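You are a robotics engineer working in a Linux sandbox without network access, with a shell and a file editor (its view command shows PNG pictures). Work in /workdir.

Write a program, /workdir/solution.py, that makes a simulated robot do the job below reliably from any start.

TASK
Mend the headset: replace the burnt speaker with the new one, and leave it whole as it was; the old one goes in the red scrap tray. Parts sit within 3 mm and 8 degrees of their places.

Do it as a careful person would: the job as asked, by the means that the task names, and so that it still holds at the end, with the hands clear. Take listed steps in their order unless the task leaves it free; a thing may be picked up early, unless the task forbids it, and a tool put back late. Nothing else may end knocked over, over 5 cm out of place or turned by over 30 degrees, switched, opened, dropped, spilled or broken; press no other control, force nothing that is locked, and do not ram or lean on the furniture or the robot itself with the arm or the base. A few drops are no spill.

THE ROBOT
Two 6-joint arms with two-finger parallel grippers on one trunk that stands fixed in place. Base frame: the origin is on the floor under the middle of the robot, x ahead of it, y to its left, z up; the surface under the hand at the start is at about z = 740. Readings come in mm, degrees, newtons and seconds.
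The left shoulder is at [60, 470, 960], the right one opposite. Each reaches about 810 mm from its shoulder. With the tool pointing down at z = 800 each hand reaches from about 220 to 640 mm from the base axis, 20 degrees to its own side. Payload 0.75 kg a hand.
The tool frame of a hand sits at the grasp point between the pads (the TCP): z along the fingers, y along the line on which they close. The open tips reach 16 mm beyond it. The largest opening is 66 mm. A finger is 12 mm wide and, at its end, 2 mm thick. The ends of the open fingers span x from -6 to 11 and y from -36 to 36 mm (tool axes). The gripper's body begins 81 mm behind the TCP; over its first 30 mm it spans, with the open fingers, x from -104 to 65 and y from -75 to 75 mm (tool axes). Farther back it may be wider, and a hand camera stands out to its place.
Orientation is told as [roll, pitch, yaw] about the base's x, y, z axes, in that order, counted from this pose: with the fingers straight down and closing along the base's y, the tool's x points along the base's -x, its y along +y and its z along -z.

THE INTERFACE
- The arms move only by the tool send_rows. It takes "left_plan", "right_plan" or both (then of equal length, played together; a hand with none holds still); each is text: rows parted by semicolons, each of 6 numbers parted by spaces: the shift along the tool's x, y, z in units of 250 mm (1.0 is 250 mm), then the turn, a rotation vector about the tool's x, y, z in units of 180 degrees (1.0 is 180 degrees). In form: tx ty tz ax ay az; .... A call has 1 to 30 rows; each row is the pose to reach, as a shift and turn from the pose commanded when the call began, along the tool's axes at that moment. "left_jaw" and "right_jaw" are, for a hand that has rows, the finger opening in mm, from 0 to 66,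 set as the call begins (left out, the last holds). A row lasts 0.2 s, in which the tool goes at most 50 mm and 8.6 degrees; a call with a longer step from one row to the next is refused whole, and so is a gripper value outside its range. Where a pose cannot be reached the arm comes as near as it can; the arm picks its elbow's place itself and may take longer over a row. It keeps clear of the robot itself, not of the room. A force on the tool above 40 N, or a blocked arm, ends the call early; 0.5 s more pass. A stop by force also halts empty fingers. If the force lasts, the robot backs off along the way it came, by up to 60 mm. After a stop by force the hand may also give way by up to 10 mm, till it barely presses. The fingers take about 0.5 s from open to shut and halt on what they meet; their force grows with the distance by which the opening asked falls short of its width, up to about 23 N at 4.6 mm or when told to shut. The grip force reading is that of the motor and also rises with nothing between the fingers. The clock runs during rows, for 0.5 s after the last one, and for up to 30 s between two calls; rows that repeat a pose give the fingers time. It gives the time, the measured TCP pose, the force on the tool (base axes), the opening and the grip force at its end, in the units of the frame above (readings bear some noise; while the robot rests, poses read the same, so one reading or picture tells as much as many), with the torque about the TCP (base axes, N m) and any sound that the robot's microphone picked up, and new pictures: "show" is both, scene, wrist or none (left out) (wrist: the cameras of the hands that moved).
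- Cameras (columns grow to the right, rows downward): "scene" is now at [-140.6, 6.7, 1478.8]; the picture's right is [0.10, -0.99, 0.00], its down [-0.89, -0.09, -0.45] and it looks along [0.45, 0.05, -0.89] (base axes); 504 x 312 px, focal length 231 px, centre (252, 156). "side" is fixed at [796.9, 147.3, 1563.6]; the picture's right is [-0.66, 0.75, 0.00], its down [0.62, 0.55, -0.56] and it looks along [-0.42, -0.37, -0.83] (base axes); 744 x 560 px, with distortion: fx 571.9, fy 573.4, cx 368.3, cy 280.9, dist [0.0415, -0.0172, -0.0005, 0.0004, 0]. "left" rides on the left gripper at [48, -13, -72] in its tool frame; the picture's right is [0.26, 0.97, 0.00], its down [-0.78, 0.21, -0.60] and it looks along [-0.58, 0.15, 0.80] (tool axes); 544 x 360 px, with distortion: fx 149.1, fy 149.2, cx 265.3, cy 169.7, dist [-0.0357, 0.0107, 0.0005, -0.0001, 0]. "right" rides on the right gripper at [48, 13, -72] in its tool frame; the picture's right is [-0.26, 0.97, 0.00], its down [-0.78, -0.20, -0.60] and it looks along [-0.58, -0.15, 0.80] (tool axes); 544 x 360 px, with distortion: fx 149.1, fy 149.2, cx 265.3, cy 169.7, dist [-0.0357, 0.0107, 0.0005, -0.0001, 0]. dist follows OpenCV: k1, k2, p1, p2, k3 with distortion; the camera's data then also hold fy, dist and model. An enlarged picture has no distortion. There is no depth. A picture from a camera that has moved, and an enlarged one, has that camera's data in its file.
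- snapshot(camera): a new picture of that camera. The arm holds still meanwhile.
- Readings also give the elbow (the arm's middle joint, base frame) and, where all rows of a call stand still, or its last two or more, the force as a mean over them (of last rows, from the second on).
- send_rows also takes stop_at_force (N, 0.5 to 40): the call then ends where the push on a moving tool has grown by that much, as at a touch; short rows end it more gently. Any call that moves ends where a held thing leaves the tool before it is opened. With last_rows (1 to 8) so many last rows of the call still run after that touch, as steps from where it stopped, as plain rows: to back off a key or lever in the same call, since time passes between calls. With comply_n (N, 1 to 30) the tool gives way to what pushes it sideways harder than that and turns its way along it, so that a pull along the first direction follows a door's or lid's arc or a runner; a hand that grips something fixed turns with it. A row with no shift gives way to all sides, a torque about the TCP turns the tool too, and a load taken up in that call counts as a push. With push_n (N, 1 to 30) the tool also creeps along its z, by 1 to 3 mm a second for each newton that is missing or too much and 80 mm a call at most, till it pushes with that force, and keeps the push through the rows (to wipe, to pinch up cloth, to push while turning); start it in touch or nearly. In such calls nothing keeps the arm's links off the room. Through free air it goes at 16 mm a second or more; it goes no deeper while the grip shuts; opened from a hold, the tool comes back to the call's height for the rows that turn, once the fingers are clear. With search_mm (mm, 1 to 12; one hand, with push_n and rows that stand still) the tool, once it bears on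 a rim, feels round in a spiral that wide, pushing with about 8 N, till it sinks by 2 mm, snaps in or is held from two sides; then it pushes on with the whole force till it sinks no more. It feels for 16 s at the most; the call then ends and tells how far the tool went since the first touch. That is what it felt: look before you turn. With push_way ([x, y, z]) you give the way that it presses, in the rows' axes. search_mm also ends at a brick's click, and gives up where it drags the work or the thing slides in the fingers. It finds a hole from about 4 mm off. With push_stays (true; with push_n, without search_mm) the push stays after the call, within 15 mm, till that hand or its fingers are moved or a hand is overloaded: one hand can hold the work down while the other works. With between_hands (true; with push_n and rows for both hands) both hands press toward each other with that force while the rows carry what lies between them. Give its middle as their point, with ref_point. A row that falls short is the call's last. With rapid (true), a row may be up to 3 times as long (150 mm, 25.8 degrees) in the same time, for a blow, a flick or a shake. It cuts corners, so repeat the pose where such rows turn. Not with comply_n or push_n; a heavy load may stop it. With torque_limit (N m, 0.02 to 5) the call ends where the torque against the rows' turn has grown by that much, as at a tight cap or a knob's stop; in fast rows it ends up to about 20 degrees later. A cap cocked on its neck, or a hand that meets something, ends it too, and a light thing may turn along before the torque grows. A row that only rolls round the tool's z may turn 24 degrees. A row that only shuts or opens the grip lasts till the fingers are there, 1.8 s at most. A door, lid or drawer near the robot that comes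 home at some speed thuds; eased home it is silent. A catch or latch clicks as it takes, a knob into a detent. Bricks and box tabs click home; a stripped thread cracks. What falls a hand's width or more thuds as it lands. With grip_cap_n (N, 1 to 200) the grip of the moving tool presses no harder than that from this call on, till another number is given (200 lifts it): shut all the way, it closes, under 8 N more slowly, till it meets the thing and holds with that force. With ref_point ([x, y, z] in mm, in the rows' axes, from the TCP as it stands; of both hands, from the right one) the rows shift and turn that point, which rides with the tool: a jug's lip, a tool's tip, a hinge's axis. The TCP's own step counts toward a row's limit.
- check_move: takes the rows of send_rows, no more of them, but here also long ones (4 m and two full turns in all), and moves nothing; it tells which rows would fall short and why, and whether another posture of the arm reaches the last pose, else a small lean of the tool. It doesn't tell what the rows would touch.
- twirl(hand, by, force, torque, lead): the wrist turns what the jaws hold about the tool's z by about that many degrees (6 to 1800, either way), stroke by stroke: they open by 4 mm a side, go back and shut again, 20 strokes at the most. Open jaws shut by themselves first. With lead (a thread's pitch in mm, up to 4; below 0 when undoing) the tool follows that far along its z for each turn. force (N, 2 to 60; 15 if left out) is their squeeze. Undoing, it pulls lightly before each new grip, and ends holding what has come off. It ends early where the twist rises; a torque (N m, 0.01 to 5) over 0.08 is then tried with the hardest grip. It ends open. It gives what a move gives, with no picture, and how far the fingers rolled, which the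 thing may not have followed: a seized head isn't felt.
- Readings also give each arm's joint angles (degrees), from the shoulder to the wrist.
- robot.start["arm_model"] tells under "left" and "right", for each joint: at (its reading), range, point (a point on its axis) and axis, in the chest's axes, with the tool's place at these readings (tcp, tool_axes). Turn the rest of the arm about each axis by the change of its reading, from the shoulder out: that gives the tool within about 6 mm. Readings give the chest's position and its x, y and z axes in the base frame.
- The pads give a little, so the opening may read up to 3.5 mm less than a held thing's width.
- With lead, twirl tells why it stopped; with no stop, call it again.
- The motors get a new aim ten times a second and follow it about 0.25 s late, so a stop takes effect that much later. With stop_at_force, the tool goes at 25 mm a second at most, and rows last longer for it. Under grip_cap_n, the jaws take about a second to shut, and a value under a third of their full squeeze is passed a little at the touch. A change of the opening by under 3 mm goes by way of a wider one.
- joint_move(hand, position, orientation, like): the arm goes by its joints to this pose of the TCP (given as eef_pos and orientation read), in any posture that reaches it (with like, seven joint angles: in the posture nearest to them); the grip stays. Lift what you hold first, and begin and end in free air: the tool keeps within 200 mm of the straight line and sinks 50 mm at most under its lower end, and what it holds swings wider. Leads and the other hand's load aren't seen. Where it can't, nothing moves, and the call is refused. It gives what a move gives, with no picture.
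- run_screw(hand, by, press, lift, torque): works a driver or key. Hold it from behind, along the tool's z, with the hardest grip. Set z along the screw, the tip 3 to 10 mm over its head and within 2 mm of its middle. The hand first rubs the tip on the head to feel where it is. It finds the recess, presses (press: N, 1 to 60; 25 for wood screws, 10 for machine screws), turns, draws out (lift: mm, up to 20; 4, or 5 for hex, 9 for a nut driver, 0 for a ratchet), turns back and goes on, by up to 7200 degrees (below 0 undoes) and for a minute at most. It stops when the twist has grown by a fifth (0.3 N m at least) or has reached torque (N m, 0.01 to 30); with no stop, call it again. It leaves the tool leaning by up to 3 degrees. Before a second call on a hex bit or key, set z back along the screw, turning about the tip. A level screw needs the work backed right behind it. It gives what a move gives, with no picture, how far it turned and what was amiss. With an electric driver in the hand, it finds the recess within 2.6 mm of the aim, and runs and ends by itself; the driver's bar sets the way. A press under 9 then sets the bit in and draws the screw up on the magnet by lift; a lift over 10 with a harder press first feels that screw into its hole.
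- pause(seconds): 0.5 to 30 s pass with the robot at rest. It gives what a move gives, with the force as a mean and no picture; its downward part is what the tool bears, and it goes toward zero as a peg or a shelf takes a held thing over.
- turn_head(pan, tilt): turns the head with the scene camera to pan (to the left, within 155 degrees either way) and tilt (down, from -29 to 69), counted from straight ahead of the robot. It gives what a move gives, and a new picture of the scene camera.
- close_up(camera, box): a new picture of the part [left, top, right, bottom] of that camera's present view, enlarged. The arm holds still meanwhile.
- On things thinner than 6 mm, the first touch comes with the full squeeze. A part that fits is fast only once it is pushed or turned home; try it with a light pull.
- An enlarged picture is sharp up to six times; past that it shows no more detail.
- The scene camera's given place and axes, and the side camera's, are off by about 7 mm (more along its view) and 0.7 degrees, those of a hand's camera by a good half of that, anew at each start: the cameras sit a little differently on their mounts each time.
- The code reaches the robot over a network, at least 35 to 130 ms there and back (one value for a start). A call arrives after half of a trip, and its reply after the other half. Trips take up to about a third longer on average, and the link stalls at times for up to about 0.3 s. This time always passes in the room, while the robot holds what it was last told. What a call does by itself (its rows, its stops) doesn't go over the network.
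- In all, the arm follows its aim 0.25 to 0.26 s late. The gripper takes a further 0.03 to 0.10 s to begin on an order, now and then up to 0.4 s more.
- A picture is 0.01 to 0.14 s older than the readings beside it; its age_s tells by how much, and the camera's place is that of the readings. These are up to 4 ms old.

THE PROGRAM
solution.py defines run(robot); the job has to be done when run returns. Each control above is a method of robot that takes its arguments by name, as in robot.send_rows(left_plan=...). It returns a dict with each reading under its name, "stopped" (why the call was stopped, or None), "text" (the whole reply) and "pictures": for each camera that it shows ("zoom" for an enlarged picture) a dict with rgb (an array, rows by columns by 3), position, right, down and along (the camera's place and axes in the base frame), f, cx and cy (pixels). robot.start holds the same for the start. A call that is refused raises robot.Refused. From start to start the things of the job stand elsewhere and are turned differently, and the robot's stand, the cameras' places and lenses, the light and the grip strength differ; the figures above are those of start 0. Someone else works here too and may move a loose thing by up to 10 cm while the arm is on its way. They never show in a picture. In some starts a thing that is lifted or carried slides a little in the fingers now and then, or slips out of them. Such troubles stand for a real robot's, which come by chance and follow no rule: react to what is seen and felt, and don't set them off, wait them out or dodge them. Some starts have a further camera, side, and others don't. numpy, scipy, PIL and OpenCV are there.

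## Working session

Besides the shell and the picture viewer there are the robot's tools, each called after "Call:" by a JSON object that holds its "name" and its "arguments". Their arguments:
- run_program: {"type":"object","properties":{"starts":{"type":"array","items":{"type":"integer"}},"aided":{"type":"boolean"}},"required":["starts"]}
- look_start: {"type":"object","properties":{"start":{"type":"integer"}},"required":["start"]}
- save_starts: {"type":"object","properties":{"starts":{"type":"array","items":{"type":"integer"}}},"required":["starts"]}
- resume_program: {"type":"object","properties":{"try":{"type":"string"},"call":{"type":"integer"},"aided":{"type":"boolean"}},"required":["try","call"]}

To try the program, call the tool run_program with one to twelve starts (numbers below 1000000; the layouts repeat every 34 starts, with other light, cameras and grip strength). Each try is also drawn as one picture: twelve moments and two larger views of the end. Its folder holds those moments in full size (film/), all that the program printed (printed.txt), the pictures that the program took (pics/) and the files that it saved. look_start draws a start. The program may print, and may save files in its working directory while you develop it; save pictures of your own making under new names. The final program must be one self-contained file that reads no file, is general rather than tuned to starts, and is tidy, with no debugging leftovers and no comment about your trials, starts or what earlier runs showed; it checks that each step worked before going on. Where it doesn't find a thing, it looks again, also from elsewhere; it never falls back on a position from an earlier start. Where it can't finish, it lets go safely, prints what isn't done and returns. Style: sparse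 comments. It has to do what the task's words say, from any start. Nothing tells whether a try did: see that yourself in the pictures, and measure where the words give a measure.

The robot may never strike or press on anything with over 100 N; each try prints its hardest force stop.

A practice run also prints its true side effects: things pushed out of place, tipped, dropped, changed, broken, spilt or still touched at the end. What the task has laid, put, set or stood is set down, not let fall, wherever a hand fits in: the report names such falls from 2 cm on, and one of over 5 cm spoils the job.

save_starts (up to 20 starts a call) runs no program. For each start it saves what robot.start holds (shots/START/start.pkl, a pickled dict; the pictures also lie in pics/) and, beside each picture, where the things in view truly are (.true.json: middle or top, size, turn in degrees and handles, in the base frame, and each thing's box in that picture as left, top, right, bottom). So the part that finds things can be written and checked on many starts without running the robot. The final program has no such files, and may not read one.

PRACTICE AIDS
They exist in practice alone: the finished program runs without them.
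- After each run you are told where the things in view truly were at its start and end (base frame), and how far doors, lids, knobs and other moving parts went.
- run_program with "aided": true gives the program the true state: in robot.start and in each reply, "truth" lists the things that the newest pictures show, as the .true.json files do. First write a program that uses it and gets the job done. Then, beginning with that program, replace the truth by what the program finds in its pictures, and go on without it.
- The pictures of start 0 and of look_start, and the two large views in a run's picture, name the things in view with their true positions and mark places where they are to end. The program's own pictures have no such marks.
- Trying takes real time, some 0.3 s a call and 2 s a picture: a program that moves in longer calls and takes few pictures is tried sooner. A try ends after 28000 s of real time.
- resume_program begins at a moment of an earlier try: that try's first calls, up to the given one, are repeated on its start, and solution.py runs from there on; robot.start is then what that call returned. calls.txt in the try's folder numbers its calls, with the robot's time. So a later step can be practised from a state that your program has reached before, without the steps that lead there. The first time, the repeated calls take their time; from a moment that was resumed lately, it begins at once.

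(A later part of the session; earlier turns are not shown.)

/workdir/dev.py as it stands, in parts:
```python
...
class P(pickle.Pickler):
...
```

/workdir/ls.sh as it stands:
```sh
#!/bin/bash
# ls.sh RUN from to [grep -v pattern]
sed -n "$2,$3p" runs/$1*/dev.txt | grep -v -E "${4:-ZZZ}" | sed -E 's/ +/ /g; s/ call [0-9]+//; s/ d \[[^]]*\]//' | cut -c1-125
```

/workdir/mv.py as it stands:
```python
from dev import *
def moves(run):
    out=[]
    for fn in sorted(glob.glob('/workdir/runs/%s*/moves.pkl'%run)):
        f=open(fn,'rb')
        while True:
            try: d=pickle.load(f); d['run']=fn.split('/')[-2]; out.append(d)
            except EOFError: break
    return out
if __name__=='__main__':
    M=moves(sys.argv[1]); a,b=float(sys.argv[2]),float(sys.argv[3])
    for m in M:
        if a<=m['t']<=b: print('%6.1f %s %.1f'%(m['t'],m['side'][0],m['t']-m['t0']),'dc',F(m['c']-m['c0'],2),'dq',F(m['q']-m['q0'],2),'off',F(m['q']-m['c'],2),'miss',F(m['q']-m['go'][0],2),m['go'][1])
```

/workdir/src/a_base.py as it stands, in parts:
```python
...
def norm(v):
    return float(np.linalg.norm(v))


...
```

```bash
cd /workdir && ./ls.sh 044_start8 1010 1110 "glide| l go| r go|fit GASKET|fit PLATE" | cut -c1-128 | grep -E "CUP|SEATED|zoom|look|CARRY" | tail -n 34
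```

```text
 580.9 zoom #133
 580.9 fit CUP [-1.1 2.2 772.3] t[0.5 0.7] y-0.8 q0.60
 584.6 zoom #134
 584.6 fit CUP [-0.6 2.3 771.2] t[0.3 0.9] y-0.8 q0.48
 586.9 zoom #135
 586.9 fit CUP [-0.8 2.7 772.0] t[0.4 1.0] y-0.9 q0.46
 590.8 zoom #136
 590.8 fit CUP [-0.8 2.7 772.0] t[0.4 1.0] y-0.7 q0.53
 595.2 zoom #137
 595.2 fit CUP [-0.7 1.2 773.9] t[0.3 0.9] y-0.8 q0.53
 595.2 SEATED True [-0.5 1.2 780.1] t[-0.3 -0.2] y-0.7 TRUE [1 1 776] t1 y-91.0 cup [-0.7 1.2 773.9] t[0.3 0.9] y-0.8
 595.2 === CARRY plate
 601.2 look #138 0.98 jump [-0.5 -0.4 0.9]
 605.2 look #139 0.90 jump [-0.5 -0.6 -0.2]
 605.2 zoom #140
 627.5 look #141 0.63 jump [-0.4 -1.9 -1.0]
 627.5 zoom #142
 627.5 fit CUP [-1.2 -1.0 767.0] t[-1.2 0.6] y-1.7 q0.67
 631.2 zoom #143
 631.2 fit CUP [-0.8 -1.1 766.2] t[-1.0 0.5] y-1.7 q0.84
 633.5 zoom #144
 633.5 fit CUP [-0.6 -1.0 766.1] t[-0.7 0.6] y-1.7 q0.92
 635.9 zoom #145
```

```bash
cd /workdir && cat ov.py | head -40; python3 ov.py 3 520 CUP 0 044_start8:133,137,142,144 2>&1 | tail -3
```

```text
"""ov.py COLS W HALF run:idx,idx  -> crops round the last fit of the named shape with overlay"""
from dev import *
import cv2
cols=int(sys.argv[1]); w=int(sys.argv[2]); name=sys.argv[3]; half=int(sys.argv[4]); ims=[];tags=[]
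for a in sys.argv[5:]:
    r,ks=a.split(':'); ks=[int(k) for k in ks.split(',')]
    for d in views(r,lambda d:d['k'] in ks):
        v=d['view']; im=(255*(v.rgb.clip(0,255)/255)**.8).astype(np.uint8)
        fits=[f for f in d['fits'] if name=='all' or f[0].startswith(name)]
        c=v.project(fits[0][1].p) if half and fits else v.size/2
        hw=half or v.size[0]/2; z=w/2/hw
        M=np.array([[z,0,w/2-z*c[0]],[0,z,w*180/544-z*c[1]]]); im=cv2.warpAffine(im,M,(w,int(w*360/544)),flags=cv2.INTER_CUBIC)
        if name=='PIN': v.free[:]=1
        for f,col in zip(fits,[(0,255,0),(255,0,255),(255,255,0),(0,255,255)]*3):
            e=S.trace(eval('S.'+f[0]),v,f[1])[0]
            if len(e): draw(im,v.project(e[:,0]@f[1].R.T+f[1].p)@M[:,:2].T+M[:,2],col,16)
        ims.append(im); tags.append(f"{r[-10:]}:{d['k']} "+' '.join('%.2f'%f[2] for f in fits))
sheet(ims,cols,w,tags=tags)
```

View /workdir/pics/m1.png

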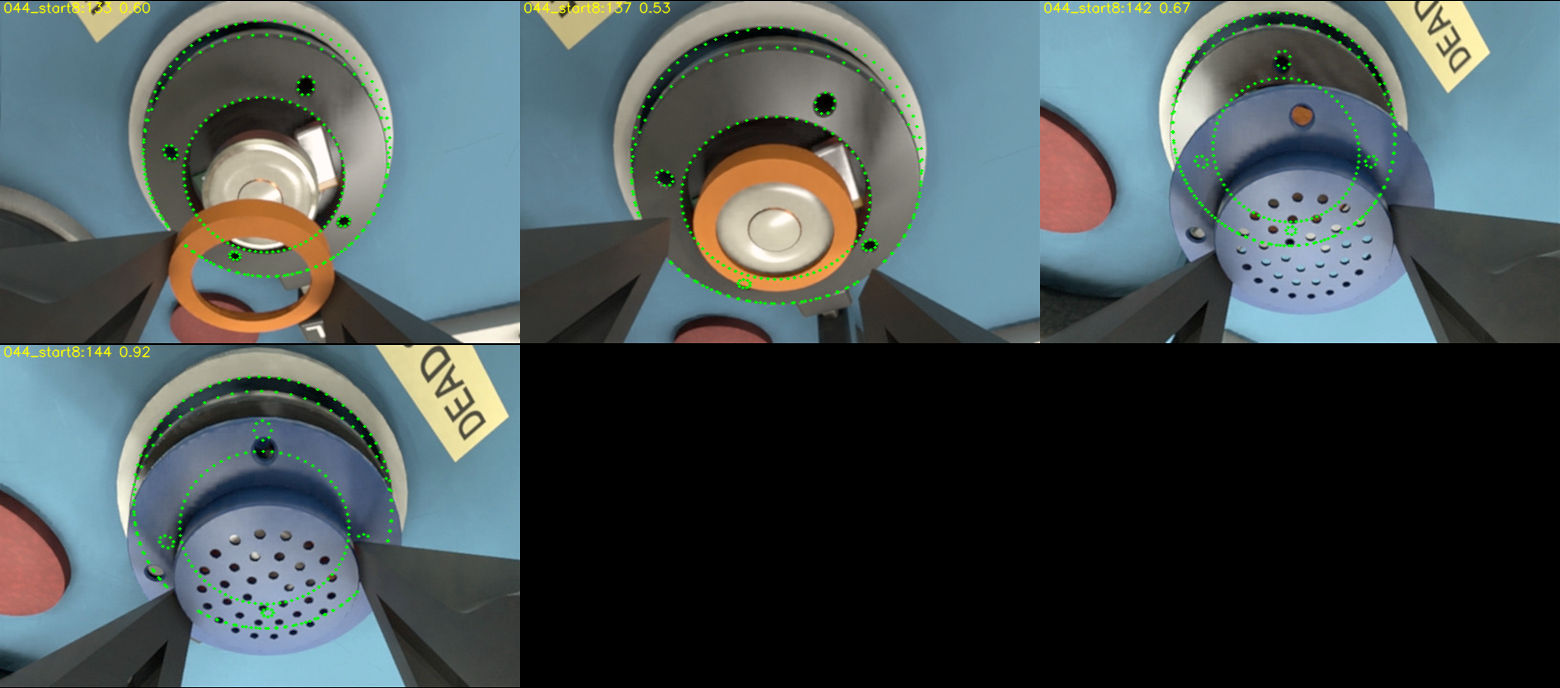

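```bash
cd /workdir && ./ls.sh 044_start12 385 490 "zoom #|look #|fit HELD|fit RACK|glide" | cut -c1-120; echo ......; ./ls.sh 044_start12 966 990 "zoom #|look #|fit " | cut -c1-120
```

```text
 210.9 lowered, short 3.5
 210.9 held [4.1 0.1 5.7] [132.7 56.6 766.5] t[-1.0 -1.2] y0.8 TRUE [131 59 768] t29 y-99.0
 213.2 grip 15 -> 14.5
 214.8 l go [129.9 58.9 776.7] miss [1.0 -0.1 1.6] 
 215.7 l go [129.9 58.9 791.5] miss [0.9 -0.7 2.0] 
 215.7 hole filled False
 215.7 measure False [133.6 55.6 764.6] t[-0.3 -2.6] y0.5 TRUE [132 58 767] t22 y-100.0
 216.9 l go [130.6 58.7 835.0] miss [1.1 -0.1 1.8] 
 218.5 grip 66 -> 66.1
 218.5 LOCATE ['pin']
 218.5 fit PIN [133.6 56.6 766.8] t[-4.9 -8.0] y0.5 q0.69
 218.5 fit PIN [133.6 56.6 766.8] t[-4.9 -8.0] y0.5 q0.69
 218.5 PICK ['pin']
 218.5 plan left cost 1.8 yaw -41 lean 33 turn 0 off [0.6 -0.6 3.9] goal [133.6 55.6 764.6]
 222.0 l go [140.2 57.6 805.6] miss [0.6 1.3 -1.9] 
 222.8 l go [140.2 57.6 800.4] miss [1.0 0.3 -0.4] 
 225.4 grip 18 -> 18.0
 225.4 fit PIN [131.6 57.8 770.0] t[-13.4 -19.8] y0.5 q0.76
 225.4 fit PIN [132.8 56.9 755.3] t[4.3 6.8] y0.5 q0.39
 225.4 measure True [131.6 57.8 770.0] t[-13.4 -19.8] y0.5 TRUE [132 58 767] t22 y-100.0
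 225.4 plan left cost 7.4 yaw -42 lean 44 turn 0 off [-0.2 -0.0 4.0] goal [133.6 55.6 764.6]
 228.2 l go [138.4 58.7 804.0] miss [-0.6 0.2 -0.6] 
 228.2 fit PIN [132.0 57.5 769.2] t[-15.5 -21.1] y0.8 q0.79
 228.2 fit PIN [133.7 56.4 767.0] t[-10.8 -13.6] y0.5 q0.79
 228.2 measure True [133.7 56.4 767.0] t[-10.8 -13.6] y0.5 TRUE [132 58 767] t22 y-100.0
 228.2 CLOSE_IN
 229.9 l go [140.3 57.5 800.9] miss [-1.6 0.1 -2.1] 
 230.7 l go [137.5 56.9 791.9] miss [-0.9 -0.1 -1.2] 
 230.7 fit PIN [131.8 57.1 769.1] t[-15.3 -20.3] y0.4 q0.81
 230.7 fit PIN [133.3 56.1 767.1] t[-11.2 -13.1] y0.5 q0.81
 230.7 measure True [133.3 56.1 767.1] t[-11.2 -13.1] y0.5 TRUE [132 58 767] t22 y-100.0
 232.8 fit PIN [132.7 56.7 767.6] t[-11.8 -19.3] y-0.0 q0.86
 232.8 measure True [132.7 56.7 767.6] t[-11.8 -19.3] y-0.0 TRUE [132 58 767] t22 y-100.0
 234.1 l go [138.9 57.9 801.6] miss [-0.3 -0.6 -0.6] 
 234.9 l go [136.0 57.3 792.6] miss [-0.4 -0.5 -0.5] 
 234.9 fit PIN [131.6 57.3 768.8] t[-14.9 -22.8] y0.1 q0.70
 234.9 fit PIN [127.2 60.3 763.8] t[-6.2 -11.1] y-0.0 q0.38
 234.9 measure True [131.6 57.3 768.8] t[-14.9 -22.8] y0.1 TRUE [132 58 767] t22 y-100.0
 236.5 l go [137.6 58.7 802.8] miss [-1.1 -0.6 -0.5] 
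 237.7 l go [134.7 58.1 793.8] miss [-2.6 -1.3 -2.4] 
 237.7 fit PIN [126.9 61.8 768.7] t[-10.9 -21.4] y-0.5 q0.45
 237.7 fit PIN [123.5 53.5 761.2] t[-5.7 -6.1] y0.1 q0.45
 237.7 measure False [131.6 57.3 768.8] t[-14.9 -22.8] y0.1 TRUE [132 58 767] t22 y-100.0
 243.1 fit PIN [125.7 62.3 769.1] t[-13.3 -25.3] y-0.6 q0.45
 243.1 fit PIN [133.6 56.6 764.4] t[8.1 9.6] y0.1 q0.40
 243.1 measure False [131.6 57.3 768.8] t[-14.9 -22.8] y0.1 TRUE [132 58 767] t22 y-100.0
 245.6 l go [137.6 58.7 802.8] miss [-0.0 0.2 -0.2] 
 246.8 l go [134.7 58.1 793.8] miss [-1.6 -0.3 -2.0] 
 246.8 fit PIN [132.1 57.4 765.8] t[-17.3 -25.9] y0.2 q0.45
 246.8 fit PIN [132.1 57.5 764.2] t[9.3 12.9] y0.1 q0.33
 246.8 measure False [131.6 57.3 768.8] t[-14.9 -22.8] y0.1 TRUE [132 58 767] t22 y-100.0
 251.5 fit PIN [130.3 56.6 767.6] t[-16.7 -25.1] y0.2 q0.83
 251.5 fit PIN [128.6 57.2 762.3] t[8.5 20.0] y0.1 q0.39
 251.5 measure True [130.3 56.6 767.6] t[-16.7 -25.1] y0.2 TRUE [132 58 767] t22 y-100.0
 256.9 lowered, short -0.3
 259.1 grip 0 -> 7.6
 260.8 l go [133.0 55.0 779.0] miss [-0.7 -0.2 -0.5] 
 260.8 INSERT
 262.2 l go [132.3 54.8 797.0] miss [-0.1 -1.7 0.7] 
 262.2 REFUSED joint_move it found no way there; nothing moved
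 263.9 l go [218.0 99.8 822.0] miss [-1.2 0.3 -3.3] 
 266.1 l go [142.2 55.8 798.8] miss [-0.5 1.6 -2.8] 
 266.9 l go [142.2 55.8 798.8] miss [-0.4 -0.2 0.1] 
 266.9 held [5.3 0.1 1.0] [139.4 58.6 797.2] t[2.0 -2.3] y0.6 TRUE [138 60 796] t8 y-100.0
......
 498.4 SET_DOWN
 499.2 l go [-1.8 2.7 795.9] miss [0.2 -0.2 -0.8] 
 500.6 l go [-21.5 105.8 795.9] miss [1.4 -1.0 3.0] 
 502.1 l go [-81.2 222.1 795.9] miss [3.0 -2.1 6.4] 
 503.0 l go [-81.2 222.1 772.5] miss [1.6 -0.9 2.1] 
 503.0 held [-0.9 -0.0 -0.1] [-81.9 221.4 773.8] t[-0.9 -0.9] y-0.6 TRUE [-80 221 772] t1 y-90.0
 505.5 l go [-75.6 223.3 771.2] miss [1.3 -0.5 1.1] 
 506.3 l go [-78.0 223.0 764.2] miss [1.6 -0.6 1.2] 
 507.2 l glide [-5.1 0.2 -6.2] miss [-0.2 -0.5 0.1] at [-81.7 222.1 759.3]
 508.0 l glide [-0.0 -0.0 -3.0] miss [-0.1 0.6 0.6] at [-81.8 222.7 756.9]
 508.8 l glide [-0.0 -0.0 -3.2] miss [0.1 -0.5 2.0] at [-81.7 222.2 755.7]
 509.6 l glide [-0.0 -0.0 -2.8] miss [0.3 -0.1 1.3] at [-81.4 222.2 754.2]
 510.8 !! stopped (left hand): the force on the tool passed its limit at 41 N (the readings are from after the stop); th
 510.8 l glide [-0.0 -0.0 -3.5] miss [-0.1 -0.0 3.6] at [-81.5 222.2 754.3]
 510.8 lowered, short 7.1
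 512.4 grip 54 -> 54.6
 514.1 l go [-81.9 221.4 759.5] miss [-0.1 -1.0 3.5] 
 514.9 l go [-81.9 221.4 773.5] miss [2.1 -2.7 4.3] 
```

```bash
cd /workdir && python3 mv.py 044_start12 506 513 | cut -c1-200; ./ls.sh 044_start12 335 386 "look #|fit RACK|glide" | cut -c1-120
```

```text
 506.3 l 0.8 dc [0.56 1.00 1.24 0.27 -1.77 0.34] dq [0.24 1.01 0.38 0.34 -1.34 0.02] off [-0.26 0.13 0.01 0.26 0.06 -0.34] miss [-0.15 -0.12 -0.08 0.32 -0.14 -0.24] None
 507.2 l 0.9 dc [0.63 0.59 0.95 -0.34 -1.55 0.92] dq [0.65 0.61 0.89 -0.11 -1.48 0.83] off [-0.24 0.15 -0.05 0.48 0.12 -0.43] miss [0.65 0.61 0.89 -0.11 -1.48 0.83] glide
 508.0 l 0.8 dc [0.03 0.53 0.02 -0.01 -0.54 0.04] dq [-0.04 0.36 0.12 0.04 -0.48 -0.08] off [-0.31 -0.01 0.05 0.54 0.18 -0.55] miss [-0.04 0.36 0.12 0.04 -0.48 -0.08] glide
 508.8 l 0.8 dc [0.03 0.57 0.01 -0.01 -0.58 0.04] dq [0.11 0.19 0.10 -0.13 -0.51 0.14] off [-0.23 -0.39 0.14 0.42 0.25 -0.45] miss [0.11 0.19 0.10 -0.13 -0.51 0.14] glide
 509.6 l 0.8 dc [0.03 0.50 0.00 -0.01 -0.50 0.04] dq [-0.02 0.26 0.03 0.10 -0.39 -0.11] off [-0.28 -0.62 0.17 0.53 0.37 -0.60] miss [-0.02 0.26 0.03 0.10 -0.39 -0.11] glide
 510.8 l 1.2 dc [0.03 0.62 -0.00 -0.02 -0.62 0.05] dq [0.01 -0.03 0.02 -0.01 0.01 0.02] off [-0.30 -1.27 0.19 0.54 0.99 -0.63] miss [0.01 -0.03 0.02 -0.01 0.01 0.02] glide
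 188.1 CLOSE_IN
 190.4 l go [139.6 58.2 803.5] miss [0.9 1.0 1.1] 
 191.3 l go [136.4 57.8 794.5] miss [-0.3 0.2 -0.5] 
 191.3 zoom #40
 191.3 fit HELD_PIN [138.0 56.3 793.3] t[4.6 5.8] y-39.3 q0.52
 191.3 fit HELD_PIN [140.9 54.3 792.9] t[4.1 4.5] y-39.3 q0.69
 191.3 held [2.8 0.3 8.3] [140.4 54.7 786.9] t[4.1 4.5] y0.3 TRUE [137 59 789] t20 y-97.0
 192.8 l go [136.3 59.3 802.5] miss [-0.1 -0.2 -0.8] 
 193.7 l go [133.2 58.9 793.5] miss [-0.4 -0.3 -0.7] 
 193.7 zoom #41
 193.7 fit HELD_PIN [137.6 54.4 792.5] t[1.0 0.2] y-39.3 q0.65
 193.7 fit HELD_PIN [136.7 55.0 792.3] t[-0.2 -1.3] y-39.3 q0.60
 193.7 held [2.9 0.3 8.0] [137.5 54.5 786.5] t[1.0 0.2] y0.3 TRUE [134 59 787] t27 y-98.0
 196.0 zoom #42
 196.0 fit HELD_PIN [134.0 53.4 781.5] t[0.7 -0.7] y-39.2 q0.65
 196.0 fit HELD_PIN [134.6 53.0 781.5] t[0.6 -0.9] y-39.2 q0.69
 196.0 held [2.8 0.3 8.3] [134.1 53.5 775.5] t[0.7 -0.7] y0.3 TRUE [131 57 777] t27 y-98.0
 197.6 l go [136.6 59.8 802.8] miss [0.7 1.3 1.1] 
 198.4 l go [133.5 59.4 793.8] miss [0.0 0.3 -0.5] 
 198.4 zoom #43
 198.4 fit HELD_PIN [138.4 55.9 793.4] t[-0.4 0.2] y-39.2 q0.55
 198.4 fit HELD_PIN [135.6 57.9 793.3] t[-1.7 0.2] y-39.2 q0.60
 198.4 held [2.9 0.3 8.1] [138.4 55.8 787.4] t[-0.4 0.2] y0.4 TRUE [135 60 788] t28 y-98.0
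 200.7 zoom #44
 200.7 fit HELD_PIN [134.1 54.8 783.3] t[-0.4 0.4] y-39.1 q0.64
 200.7 fit HELD_PIN [132.6 55.8 783.2] t[-0.2 -0.0] y-39.1 q0.67
 200.7 held [2.9 0.3 7.9] [134.1 54.8 777.3] t[-0.4 0.4] y0.5 TRUE [131 58 778] t27 y-98.0
 202.3 l go [137.1 59.8 802.9] miss [0.6 -0.2 1.9] 
 203.2 l go [133.9 59.4 793.9] miss [0.3 0.1 -0.4] 
 203.2 zoom #45
 203.2 fit HELD_PIN [138.6 56.0 793.5] t[-0.0 -0.9] y-39.0 q0.64
 203.2 fit HELD_PIN [137.7 56.8 793.5] t[-0.3 -0.6] y-39.0 q0.59
 203.2 held [3.1 0.2 7.7] [138.7 56.0 787.5] t[-0.0 -0.9] y0.5 TRUE [136 60 788] t28 y-99.0
 205.3 zoom #46
 205.3 fit HELD_PIN [134.2 55.7 783.7] t[-1.0 -1.6] y-39.0 q0.62
 205.3 fit HELD_PIN [133.0 56.6 783.7] t[-1.4 -1.9] y-39.0 q0.74
 205.3 held [4.0 0.1 6.0] [133.2 56.5 777.7] t[-1.4 -1.9] y0.6 TRUE [132 59 779] t28 y-99.0
```

```bash
cd /workdir && ./ls.sh 044_start12 300 335 "look #|fit RACK|glide" | cut -c1-120; cat ov2.py | head -30; python3 ov2.py 4 390 16 044_start12:39,40,41,42
```

```text
 174.9 l go [139.8 58.2 801.8] miss [-0.6 0.0 -1.2] 
 175.8 l go [136.9 57.5 792.8] miss [-0.8 0.6 -1.3] 
 175.8 zoom #35
 175.8 fit HELD_PIN [137.1 57.3 792.2] t[-0.6 -0.9] y-39.3 q0.78
 175.8 fit HELD_PIN [136.9 57.4 792.3] t[-0.7 -1.4] y-39.3 q0.77
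 175.8 held [2.1 0.2 4.7] [137.2 57.2 786.2] t[-0.6 -0.9] y0.1 TRUE [136 59 786] t1 y-95.0
 178.0 zoom #36
 178.0 fit HELD_PIN [134.6 56.6 782.5] t[-0.2 -0.6] y-39.2 q0.78
 178.0 fit HELD_PIN [134.6 56.6 782.5] t[-0.2 -0.5] y-39.2 q0.73
 178.0 held [2.1 0.1 4.7] [134.6 56.6 776.5] t[-0.2 -0.6] y0.2 TRUE [134 58 776] t1 y-95.0
 185.1 lowered, short 0.8
 185.1 zoom #37
 185.1 fit HELD_PIN [134.4 55.9 768.2] t[-0.1 2.6] y-39.1 q0.46
 185.1 fit HELD_PIN [135.5 55.0 766.3] t[12.9 15.6] y-39.1 q0.58
 185.1 held [4.4 0.0 6.1] [133.9 56.4 760.7] t[12.9 15.6] y0.4 TRUE [134 57 762] t0 y-95.0
 187.2 l go [133.9 56.4 778.0] miss [0.1 -0.6 -0.2] 
 188.1 l go [133.9 56.4 798.0] miss [-0.4 -1.2 0.7] 
 188.1 zoom #39
 188.1 fit HELD_PIN [135.0 53.8 796.4] t[11.6 15.7] y-39.4 q0.54
 188.1 fit HELD_PIN [137.0 52.2 795.8] t[17.1 20.7] y-39.6 q0.55
 188.1 held [4.5 0.0 6.4] [133.4 55.0 790.8] t[11.6 15.7] y0.3 TRUE [133 56 793] t0 y-96.0
"""ov2.py COLS W HALF run:idx,idx  -> crops round the held pin's tip with overlays of all fits"""
from dev import *
import cv2
cols=int(sys.argv[1]); w=int(sys.argv[2]); half=float(sys.argv[3]); ims=[];tags=[]
for a in sys.argv[4:]:
    r,ks=a.split(':'); ks=[int(k) for k in ks.split(',')]
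    for d in views(r,lambda d:d['k'] in ks):
        v=d['view']; im=(255*(v.rgb.clip(0,255)/255)**1.).astype(np.uint8)
        held=max([f for f in d['fits'] if f[0]=='HELD_PIN'],key=lambda f:f[2]); fits=[held]+[f for f in d['fits'] if f[0]!='HELD_PIN']
        P=S.shifted(held[1],-10*S.UP).p; c=v.project(P); z=w/2/(half*v.scale(P))
        M=np.array([[z,0,w/2-z*c[0]],[0,z,w*180/544-z*c[1]]]); im=cv2.warpAffine(im,M,(w,int(w*360/544)),flags=cv2.INTER_CUBIC)
        v.free[:]=1
        for f,col in zip(fits,[(0,255,0),(255,0,255),(255,255,0),(0,255,255)]*3):
            e=S.trace(eval('S.'+f[0]),v,f[1])[0]
            if len(e): draw(im,v.project(e[:,0]@f[1].R.T+f[1].p)@M[:,:2].T+M[:,2],col,16)
        ims.append(im); tags.append(f"{r[-10:]}:{d['k']} "+' '.join('%.2f'%f[2] for f in fits))
sheet(ims,cols,w,tags=tags)
```

View /workdir/pics/m1.png

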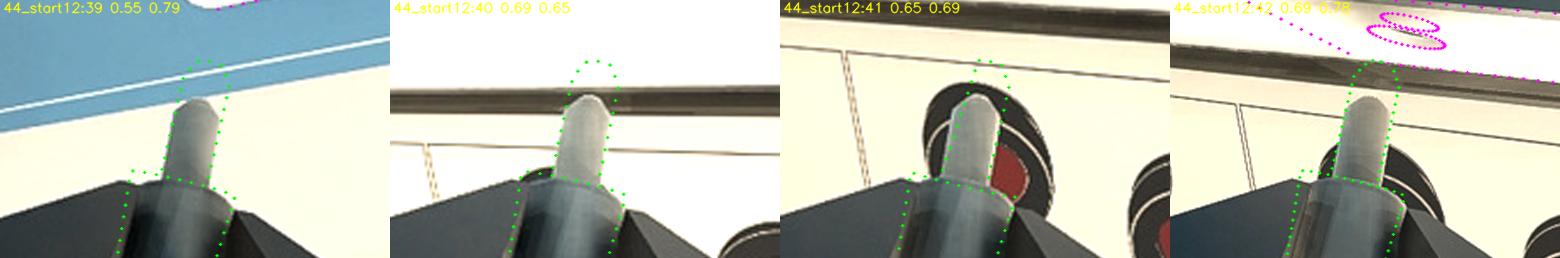

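```bash
cd /workdir && cat mv.py; python3 - <<'E'
import pickle,numpy as np,glob
np.set_printoptions(precision=1,suppress=True,linewidth=150)
def load(r):
    f=open(f'runs/{r}/moves.pkl','rb'); o=[]
    while 1:
        try:o.append(pickle.load(f))
        except EOFError: return o
for m in load('044_start12'):
    if 259<m['t']<268: print('%.1f'%m['t'],m['c'],m['q'])
for r in (0,2,5,8,11,12):
    M=load('044_start%d'%r); q=np.array([m['q'] for m in M]); print(r,q.min(0),q.max(0))
s=pickle.load(open('shots/0/start.pkl','rb')); print(np.array(s['arm_model']['left']['range']).T)
E
grep -n -A28 "def feel_tip" bak/src_0445/f_job.py | head -50
```

```text
from dev import *
def moves(run):
    out=[]
    for fn in sorted(glob.glob('/workdir/runs/%s*/moves.pkl'%run)):
        f=open(fn,'rb')
        while True:
            try: d=pickle.load(f); d['run']=fn.split('/')[-2]; out.append(d)
            except EOFError: break
    return out
if __name__=='__main__':
    M=moves(sys.argv[1]); a,b=float(sys.argv[2]),float(sys.argv[3])
    for m in M:
        if a<=m['t']<=b: print('%6.1f %s %.1f'%(m['t'],m['side'][0],m['t']-m['t0']),'dc',F(m['c']-m['c0'],2),'dq',F(m['q']-m['q0'],2),'off',F(m['q']-m['c'],2),'miss',F(m['q']-m['go'][0],2),m['go'][1])
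259.9 [  41.4   44.1   89.1 -151.6    3.8  145.4] [  41.4   46.    89.2 -147.9    3.8  141.6]
260.8 [  41.4   42.8   89.4 -146.1    3.1  139.9] [  41.3   45.    89.3 -144.3    2.8  137.8]
262.2 [  41.4   40.4   89.6 -117.1    1.3  110.6] [  41.3   42.6   89.7 -132.8    1.6  126.4]
263.9 [ 40.7  49.4  71.4 -76.2  25.7  70. ] [ 40.7  49.8  72.6 -77.1  25.3  70.9]
266.1 [40.1 52.8 54.3 -6.  49.  -0.3] [40.1 53.2 55.5 -6.2 48.7 -0.1]
266.9 [40.3 51.  54.3 -6.  49.  -0.3] [40.2 53.3 54.7 -6.  49.3 -0.4]
0 [   9.5  -18.6   41.4 -175.5    9.  -158.4] [ 59.   60.4 130.8 143.1  78.  169.8]
2 [  9.4 -17.9  45.6 -26.   12.6 -95.1] [ 63.   59.2 133.6  19.6  78.9  90.5]
5 [  9.6 -20.6  49.5 -16.3  19.9 -93.7] [ 61.   56.1 132.7  27.3  77.8  33.3]
8 [  8.7 -17.8  23.4 -12.4  18.6 -92.4] [ 66.6  66.4 130.2  19.7 105.3  32.9]
11 [  8.2 -18.9  22.9  -7.5  22.2 -78.2] [ 55.3  66.7 131.   36.5  86.4 142.3]
12 [   9.7  -20.7   49.2 -149.6  -32.7  -88.2] [ 64.1  57.4 132.6  47.8  79.  143.3]
[[-175. -104.    0.    2. -175. -105. -175.]
 [ 175.   70.    0.  178.  175.  126.  175.]]
495:    def feel_tip(self, hand, view, goal):
496-        """A pin that has missed its hole stands on the face beside it: that tells its distance from the camera."""
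497-        tip = shifted(self.holding.pose, -9.5 * UP).p
498-        step = (tip - view.p) * (goal.p[2] + .5 - tip[2]) / (tip[2] - view.p[2])
499-        if norm(step) < 7 and norm((tip + step - goal.p)[:2]) > 1.2:
500-            step = hand.pose().R.T @ step
501-            self.held, self.gripped = (Pose(p + step, R) for p, R in (self.held, self.gripped))
502-
503-    def press(self, hand, part):
504-        """Press a part home with the fingertips."""
505-        R = hand.pose().R
506-        p = shifted(self.seat(part), UP * part.height / 2).p - R @ vec(4.5 * np.sign(-R[2, 0]), 0, 0)
507-        over = Pose(p + 9 * UP, R)
508-        self.stand_off(hand, over)
509-        hand.grip({self.pad: 66, self.screen: 30}.get(part, 0))
510-        self.close_in(hand, lambda: over, .8)
511-        hand.heard = ''
512-        self.lower(hand, p[2])
513-        self.work(hand, Pose(p - 4 * UP, R), -1, 24)
514-        self.rise(hand, [6, 18])
515-        hand.grip(part.opening)
516-        return 'snap' in hand.heard
517-
518-    def seated(self, hand, part):
519-        """Whether a close picture shows the part in its place; if not, it counts as loose."""
520-        view = hand.zoom(part.rim(margin=26 if part in self.pins else max(48 - part.radius, 12)))
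521-        part.where = 'loose'
522-        shape = PIN[:2] if part in self.pins else PAD_ON_CUP if part is self.pad else part.shape
523-        part.pose, share = fit(shape, view, part.pose, (1.5, 1.5, 2.5, 4, 4, 3 if part is self.plate else .1))
```

```bash
cd /workdir && cat tplan.py dev.py ed.py; python3 - <<'E'
import pickle,numpy as np
s=pickle.load(open('/workdir/shots/0/start.pkl','rb')); m=s['arm_model']['left']; P=np.array(m['point']); print(np.round(P), np.round(m['tcp']))
print([round(float(np.linalg.norm(P[i+1]-P[i]))) for i in range(6)], np.linalg.norm(P[5]-P[3]), np.linalg.norm(P[3]-P[1]))
E
```

```text
from dev import *
from S import *
import time
class Rb: pass
for k,C in ((2,(423,20)),(0,(423,-80)),(11,(423,-30)),(1,(373,-30)),(18,(323,20))):
    r=Rb(); r.start=pickle.load(open(f'shots/{k}/start.pkl','rb')); j=Job(r)
    import json
    T={t['name']:t for f in glob.glob(f'shots/{k}/pics/*.true.json') for t in json.load(open(f))['things']}; C=vec(*C,0)
    for h in j.hands: h.board=Pose(C,np.eye(3))
    j.tray=vec(*T['red scrap tray']['centre'])-C-5*UP; j.new.pose=list(resting(vec(*T['new speaker']['centre'])-C,14))[-1 if T['new speaker']['tilt']>20 else 0]; j.new.where='loose'
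    print('layout',k)
    def show(part,goal,where):
        t=time.time(); g=j.plan(part,goal); p,R=compose(part.pose,inverse(g.held))
        print('  %-13s %-5s cost %5.1f yaw %4.0f lean %3.0f turn %4.0f'%(part.name,g.hand.side,g.cost,bearing(-R[:,0]),np.degrees(np.arcsin(-R[2,0])),g.turn),F(p-part.pose.p),F(goal.p,0),'reach %.0f'%norm(p-R[:,2]*216-g.hand.shoulder()),'%.1fs'%(time.time()-t))
        part.pose,part.where=goal,where
    j.carry=lambda part,goal_of,finish: show(part,goal_of(),'loose')
    j.lay_aside(j.pad); j.lay_aside(j.screen); t=time.time(); j.rack_pins(); print('  %.1fs'%(time.time()-t)); j.lay_aside(j.plate); j.lay_aside(j.gasket); j.scrap(j.old); j.put_back(j.new)
"""dev helpers: exec the src parts into one namespace, log pictures, checkpoint."""
import glob,pickle,sys,types,os
import numpy as np
np.set_printoptions(precision=2,suppress=True,linewidth=220)
S=types.ModuleType('S'); sys.modules['S']=S
for f in sorted(glob.glob('/workdir/src/*.py')): exec(compile(open(f).read(),f,'exec'),S.__dict__)
def log(*a):
    with open('dev.txt','a') as f: print(*a,file=f)
def F(v,n=1): return '['+' '.join('%.*f'%(n,a) for a in v)+']'
def st(h,tag=''):
    p,R=h.pose(); r=h.reply
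    extra=' | '.join(l for l in r['text'].split('\n') if not l.startswith(('left','right','time','chest','head')))
    log(f"{r['time']:.1f}",h.side[0],tag,F(p),'off',F(h.q-h.command),'F',F(r[h.side+'_contact_force'],0),'gap',h.gap,r['stopped'] or '',extra)
def keep(tag,view,h=None,**kw):
    v=S.copy.copy(view); v.rgb=np.round(v.rgb/v.gain).astype(np.uint8); v.free=np.packbits(v.free>.5,axis=1); v.packed=True; v.blurred={}
    d=dict(tag=tag,view=v,**kw)
    if h is not None: d.update(pose=h.pose(),q=h.q.copy(),gap=h.gap,side=h.side,error=h.error.copy(),mount=h.mount,time=h.reply['time'])
    with open('views.pkl','ab') as f: pickle.dump(d,f)
    return view
def views(run,want=None):
    out=[]
    if not run.startswith('runs'): run=glob.glob('/workdir/runs/%s*'%run)[0]
    with open(run+'/views.pkl','rb') as f:
        k=-1
        while True:
            try: d=pickle.load(f)
            except EOFError: return out
            k+=1; d['k']=k
            if want and not want(d): continue
            v=d['view']
            if v.rgb.ndim<3: v.rgb=S.cv2.imdecode(v.rgb,1)
            if getattr(v,'packed',False): v.free=np.unpackbits(v.free,axis=1)[:,:v.rgb.shape[1]]
            if not hasattr(v,'gain'): v.gain=np.array([.85,.8,.8])
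            v.rgb=v.rgb.astype(np.float32)*np.float32(v.gain); v.free=v.free.astype(np.float32); v.blurred={}; out.append(d)
class P(pickle.Pickler):
    def persistent_id(s,o): return 'robot' if o is s.robot else None
def save(name,obj,robot,t=None):
    with open(name+'.ckpt','wb') as f: p=P(f); p.robot=robot; p.dump(obj)
    log('CHECKPOINT',name,t)
def restore(path,robot):
    u=pickle.Unpickler(open('/workdir/runs/'+path+'.ckpt','rb')); u.persistent_load=lambda i:robot
    return u.load()
def draw(im,uv,col=(255,0,255),r=14):
    import cv2
    for u,v in np.reshape(uv,(-1,2)):
        if abs(u)<1e4 and abs(v)<1e4: cv2.circle(im,(int(u*16),int(v*16)),r,col,-1,cv2.LINE_AA,4)
def sheet(ims,cols=3,w=544,out='/workdir/pics/m1.png',tags=None):
    import cv2
    from PIL import Image
    h=int(w*360/544); ims=[cv2.resize(np.clip(i,0,255).astype(np.uint8),(w,h),interpolation=cv2.INTER_AREA) for i in ims]
    for k,i in enumerate(ims): cv2.putText(i,str(tags[k] if tags else k),(3,12),0,.45,(255,255,0),1,cv2.LINE_AA)
    while len(ims)%cols: ims.append(ims[0]*0)
    Image.fromarray(np.vstack([np.hstack(ims[i:i+cols]) for i in range(0,len(ims),cols)])).save(out)
def overlay(view,shape,pose,hidden=(),im=None,col=(0,255,0)):
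    if im is None: im=np.ascontiguousarray((255*(view.rgb.clip(0,255)/255)**.8).astype(np.uint8))
    e=S.trace(shape,view,pose,hidden)[0]
    if len(e): draw(im,view.project(e[:,0]@pose.R.T+pose.p),col,12)
    return im
def PS(pose):
    r=S.rotvec(S.swing(S.UP,pose.R[:,2])); return F(pose.p)+' t'+F(r[:2])+' y%.1f'%S.bearing((S.swing(pose.R[:,2],S.UP)@pose.R)[:,0])
def sub(p,*pairs):
    s=open(p).read()
    for a,b in pairs:
        assert s.count(a)==1,(p,a,s.count(a))
        s=s.replace(a,b)
    open(p,'w').write(s)
def between(p,a,b,new):
    s=open(p).read(); i=s.index(a); j=s.index(b,i) if b else len(s)
    open(p,'w').write(s[:i]+new+s[j:])
[[ 60. 470. -48.]
 [ 60. 470.   0.]
 [ 60. 470.   0.]
 [189. 275. 197.]
 [298. 110. 230.]
 [353.  28. 246.]
 [352.  30. 141.]] [351.  31.  46.]
[48, 0, 306, 200, 100, 105] 300.0065832611011 305.82063370544506
```

```bash
cd /workdir && python3 tplan.py 2>&1 | cut -c1-120 | head -48
```

```text
layout 2
  ear pad       left  cost   0.8 yaw  -40 lean   8 turn    0 [23.1 27.6 2.5] [-61 102 764] reach 544 0.2s
  dust screen   left  cost   1.9 yaw  -70 lean  12 turn    0 [-0.0 0.0 -1.1] [39 102 754] reach 537 0.1s
  pin           left  cost   4.7 yaw -120 lean  20 turn   70 [0.8 1.3 3.7] [134 96 763] reach 557 0.7s
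  pin           left  cost   1.9 yaw  -40 lean  24 turn    0 [0.0 0.0 3.7] [134 56 763] reach 460 0.6s
  pin           left  cost   6.4 yaw -120 lean  16 turn   60 [-1.5 -2.6 3.7] [134 176 763] reach 562 0.5s
  pin           left  cost   3.4 yaw  -50 lean  16 turn    0 [1.9 -2.3 3.7] [134 136 763] reach 554 0.6s
  7.9s
  plate         left  cost   1.1 yaw  -40 lean  12 turn    0 [-0.0 0.0 0.7] [-1 192 757] reach 535 0.1s
  gasket        left  cost   0.7 yaw  -50 lean   8 turn    0 [-0.0 0.0 -1.0] [-81 222 754] reach 549 0.1s
  burnt speaker right cost   1.1 yaw   50 lean  16 turn    0 [0.0 0.0 2.2] [-111 -252 762] reach 551 0.1s
  new speaker   right cost   1.1 yaw   50 lean  16 turn    0 [0.0 0.0 2.2] [0 0 768] reach 408 0.1s
layout 0
  ear pad       right cost   0.9 yaw   30 lean   8 turn    0 [18.0 -31.2 2.5] [-61 112 764] reach 495 0.2s
  dust screen   right cost   1.6 yaw   70 lean   4 turn    0 [-0.0 0.0 -1.6] [79 -68 754] reach 520 0.1s
  pin           right cost   8.0 yaw   40 lean  28 turn    0 [3.4 2.9 3.7] [134 56 763] reach 469 0.7s
  pin           left  cost   1.7 yaw  -50 lean  24 turn    0 [0.0 0.0 3.7] [134 176 763] reach 540 0.4s
  pin           right cost  11.2 yaw   40 lean  32 turn    0 [0.0 0.0 3.7] [134 96 763] reach 387 0.5s
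  pin           left  cost  12.7 yaw  -50 lean  32 turn    0 [2.9 -3.4 3.7] [134 136 763] reach 582 0.6s
  7.4s
  plate         right cost   0.8 yaw   30 lean   4 turn    0 [0.0 0.0 0.2] [-61 -268 757] reach 519 0.1s
  gasket        right cost   0.3 yaw   50 lean   4 turn    0 [0.0 -0.0 -1.3] [-81 -78 754] reach 518 0.1s
  burnt speaker right cost   0.1 yaw   30 lean   4 turn    0 [-0.0 0.0 1.4] [54 -241 762] reach 519 0.1s
  new speaker   right cost   2.6 yaw   -0 lean  30 turn  -10 [-1.0 0.0 1.3] [0 0 768] reach 461 0.1s
layout 11
  ear pad       right cost   0.6 yaw   20 lean   4 turn    0 [12.3 -33.8 2.2] [79 -228 764] reach 541 0.2s
  dust screen   right cost   2.1 yaw   80 lean  12 turn    0 [-0.0 0.0 -1.1] [79 -68 754] reach 533 0.1s
  pin           left  cost   9.8 yaw -110 lean  24 turn   50 [0.5 1.4 3.7] [134 136 763] reach 573 0.6s
  pin           left  cost   1.4 yaw  -40 lean  20 turn    0 [0.0 0.0 3.7] [134 176 763] reach 515 0.4s
  pin           right cost  14.5 yaw   50 lean  36 turn    0 [1.0 1.1 3.7] [134 56 763] reach 413 0.5s
  pin           left  cost   5.7 yaw  -50 lean  28 turn   10 [2.9 -3.4 3.7] [134 96 763] reach 554 0.6s
  7.2s
  plate         left  cost   2.2 yaw  -50 lean  20 turn    0 [-0.0 0.0 1.2] [-21 112 757] reach 545 0.1s
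  gasket        right cost   0.4 yaw   50 lean   8 turn    0 [-0.0 -0.0 -1.0] [-81 -78 754] reach 541 0.1s
  burnt speaker right cost   0.2 yaw   40 lean   8 turn    0 [0.0 0.0 1.7] [-34 -330 760] reach 541 0.1s
  new speaker   right cost   0.1 yaw   50 lean   8 turn    0 [0.0 0.0 1.7] [0 0 768] reach 315 0.1s
layout 1
  ear pad       right cost   0.4 yaw   40 lean  -0 turn    0 [23.1 -27.6 2.0] [-61 -238 764] reach 533 0.2s
  dust screen   right cost   1.5 yaw   70 lean   4 turn    0 [-0.0 0.0 -1.6] [79 -68 754] reach 526 0.2s
  pin           left  cost   4.4 yaw -120 lean  20 turn   50 [0.8 1.3 3.7] [134 96 763] reach 556 0.6s
  pin           left  cost   1.4 yaw  -50 lean  20 turn    0 [0.0 0.0 3.7] [134 176 763] reach 486 0.4s
  pin           right cost   5.0 yaw   50 lean  28 turn    0 [0.0 0.0 3.7] [134 56 763] reach 407 0.5s
  pin           left  cost   4.0 yaw  -50 lean  24 turn    0 [2.9 -3.4 3.7] [134 136 763] reach 539 0.7s
  7.4s
  plate         left  cost   1.2 yaw  -60 lean  12 turn    0 [0.0 0.0 0.7] [19 112 757] reach 546 0.1s
  gasket        right cost   0.4 yaw   50 lean   4 turn    0 [0.0 -0.0 -1.3] [-81 -78 754] reach 526 0.1s
  burnt speaker right cost   0.1 yaw   40 lean   4 turn    0 [0.0 -0.0 1.4] [64 -258 762] reach 526 0.1s
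  new speaker   right cost   2.5 yaw  -90 lean -26 turn  120 [0.0 -1.2 1.5] [0 0 768] reach 248 0.1s
```

```bash
cd /workdir && grep -n -E "plan |CARRY" runs/044_start11/dev.txt | sed -E 's/ +/ /g' | cut -c1-120 | tail -n 14; n=$(grep -n "CARRY pin" runs/044_start11/dev.txt | sed -n 5p | cut -d: -f1); ./ls.sh 044_start11 $((n-5)) $((n+12)) "zoom"; tail -n 22 runs/044_start11/dev.txt | cut -c1-140 | grep -v "^  File\|^    " 
```

```text
905: 457.4 plan left cost 2.4 yaw -50 lean 19 turn 0 off [0.0 -0.0 1.2] goal [-21.0 112.0 757.0]
949: 491.6 === CARRY gasket call 580
951: 491.6 plan right cost 0.5 yaw 50 lean 8 turn 0 off [-0.0 0.0 -1.0] goal [-81.0 -78.0 754.5]
999: 529.6 === CARRY burnt speaker call 617
1001: 529.6 plan right cost 0.4 yaw 40 lean 9 turn 0 off [0.0 -0.0 1.7] goal [-28.0 -339.6 751.0]
1057: 566.9 === CARRY new speaker call 658
1059: 566.9 plan right cost 1.6 yaw 71 lean 11 turn 0 off [-0.3 0.0 1.7] goal [-1.8 -1.0 773.5]
1069: 572.0 plan right cost 0.2 yaw 50 lean 8 turn 0 off [-0.0 -0.0 1.7] goal [-1.8 -1.0 773.5]
1126: 606.2 === CARRY gasket call 701
1128: 606.2 plan right cost 0.6 yaw 30 lean 9 turn 2 off [0.0 0.0 -1.0] goal [-1.7 -1.8 778.8]
1189: 638.2 === CARRY plate call 738
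1191: 638.2 plan left cost 2.9 yaw -60 lean 20 turn -1 off [0.0 -0.0 1.2] goal [-1.7 -0.7 778.2]
1252: 675.7 === CARRY pin call 778
1254: 675.7 plan left cost 40.7 yaw 110 lean -12 turn -40 off [-1.0 2.8 3.7] goal [22.7 20.9 771.6]
 675.7 l go [-0.0 -1.1 796.0] miss [-0.3 0.3 -1.4] 
 675.7 fit PLATE [-0.7 -1.4 776.3] t[1.0 -0.4] y-2.2 q0.88
 675.7 fit CUP [-1.3 -1.0 768.4] t[0.3 -1.4] y-2.7 q0.64
 675.7 SEATED True [-0.7 -1.4 776.3] t[1.0 -0.4] y-2.2 TRUE [0 -1 775] t1 y-92.0 cup [-1.3 -1.0 768.4] t[0.3 -1.4] y-2.7
 675.7 === CARRY pin
 675.7 PICK ['pin']
 675.7 plan left cost 40.7 yaw 110 lean -12 turn -40 off [-1.0 2.8 3.7] goal [22.7 20.9 771.6]
 677.5 l go [-0.6 -0.8 798.1] miss [0.9 -1.1 1.0] 
 678.9 l go [48.6 41.8 800.4] miss [-0.3 0.2 -0.6] 
 680.4 l go [94.8 90.0 800.4] miss [0.1 0.4 -0.8] 
 681.8 l go [135.7 145.9 800.4] miss [0.3 0.7 -1.2] 
 685.5 grip 18 -> 18.5
 685.5 look #163 0.83 jump [0.8 1.9 1.0]
 685.5 fit RACK_TOP [134.6 116.6 765.9] t[0.3 -0.1] y-0.2 q0.73
 685.5 hole filled True
 685.5 measure True [134.7 136.6 766.0] t[0.3 -0.1] y-0.2 TRUE [134 137 762] t0 y-33.0
S.Trouble: the left arm cannot reach [ 28.  25. 850.]

END real 1249 s, calls 821
```

```bash
cd /workdir && grep -n -B1 "fit CUP" runs/044_start2/dev.txt | grep -E "zoom" | sed -E 's/ +/ /g' | cut -c1-40 | tr '\n' ' '; python3 ov.py 2 780 CUP 0 044_start8:103,137 >/dev/null
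```

```text
683- 360.5 zoom #81 call 434 739- 402.5 zoom #88 call 479 
```

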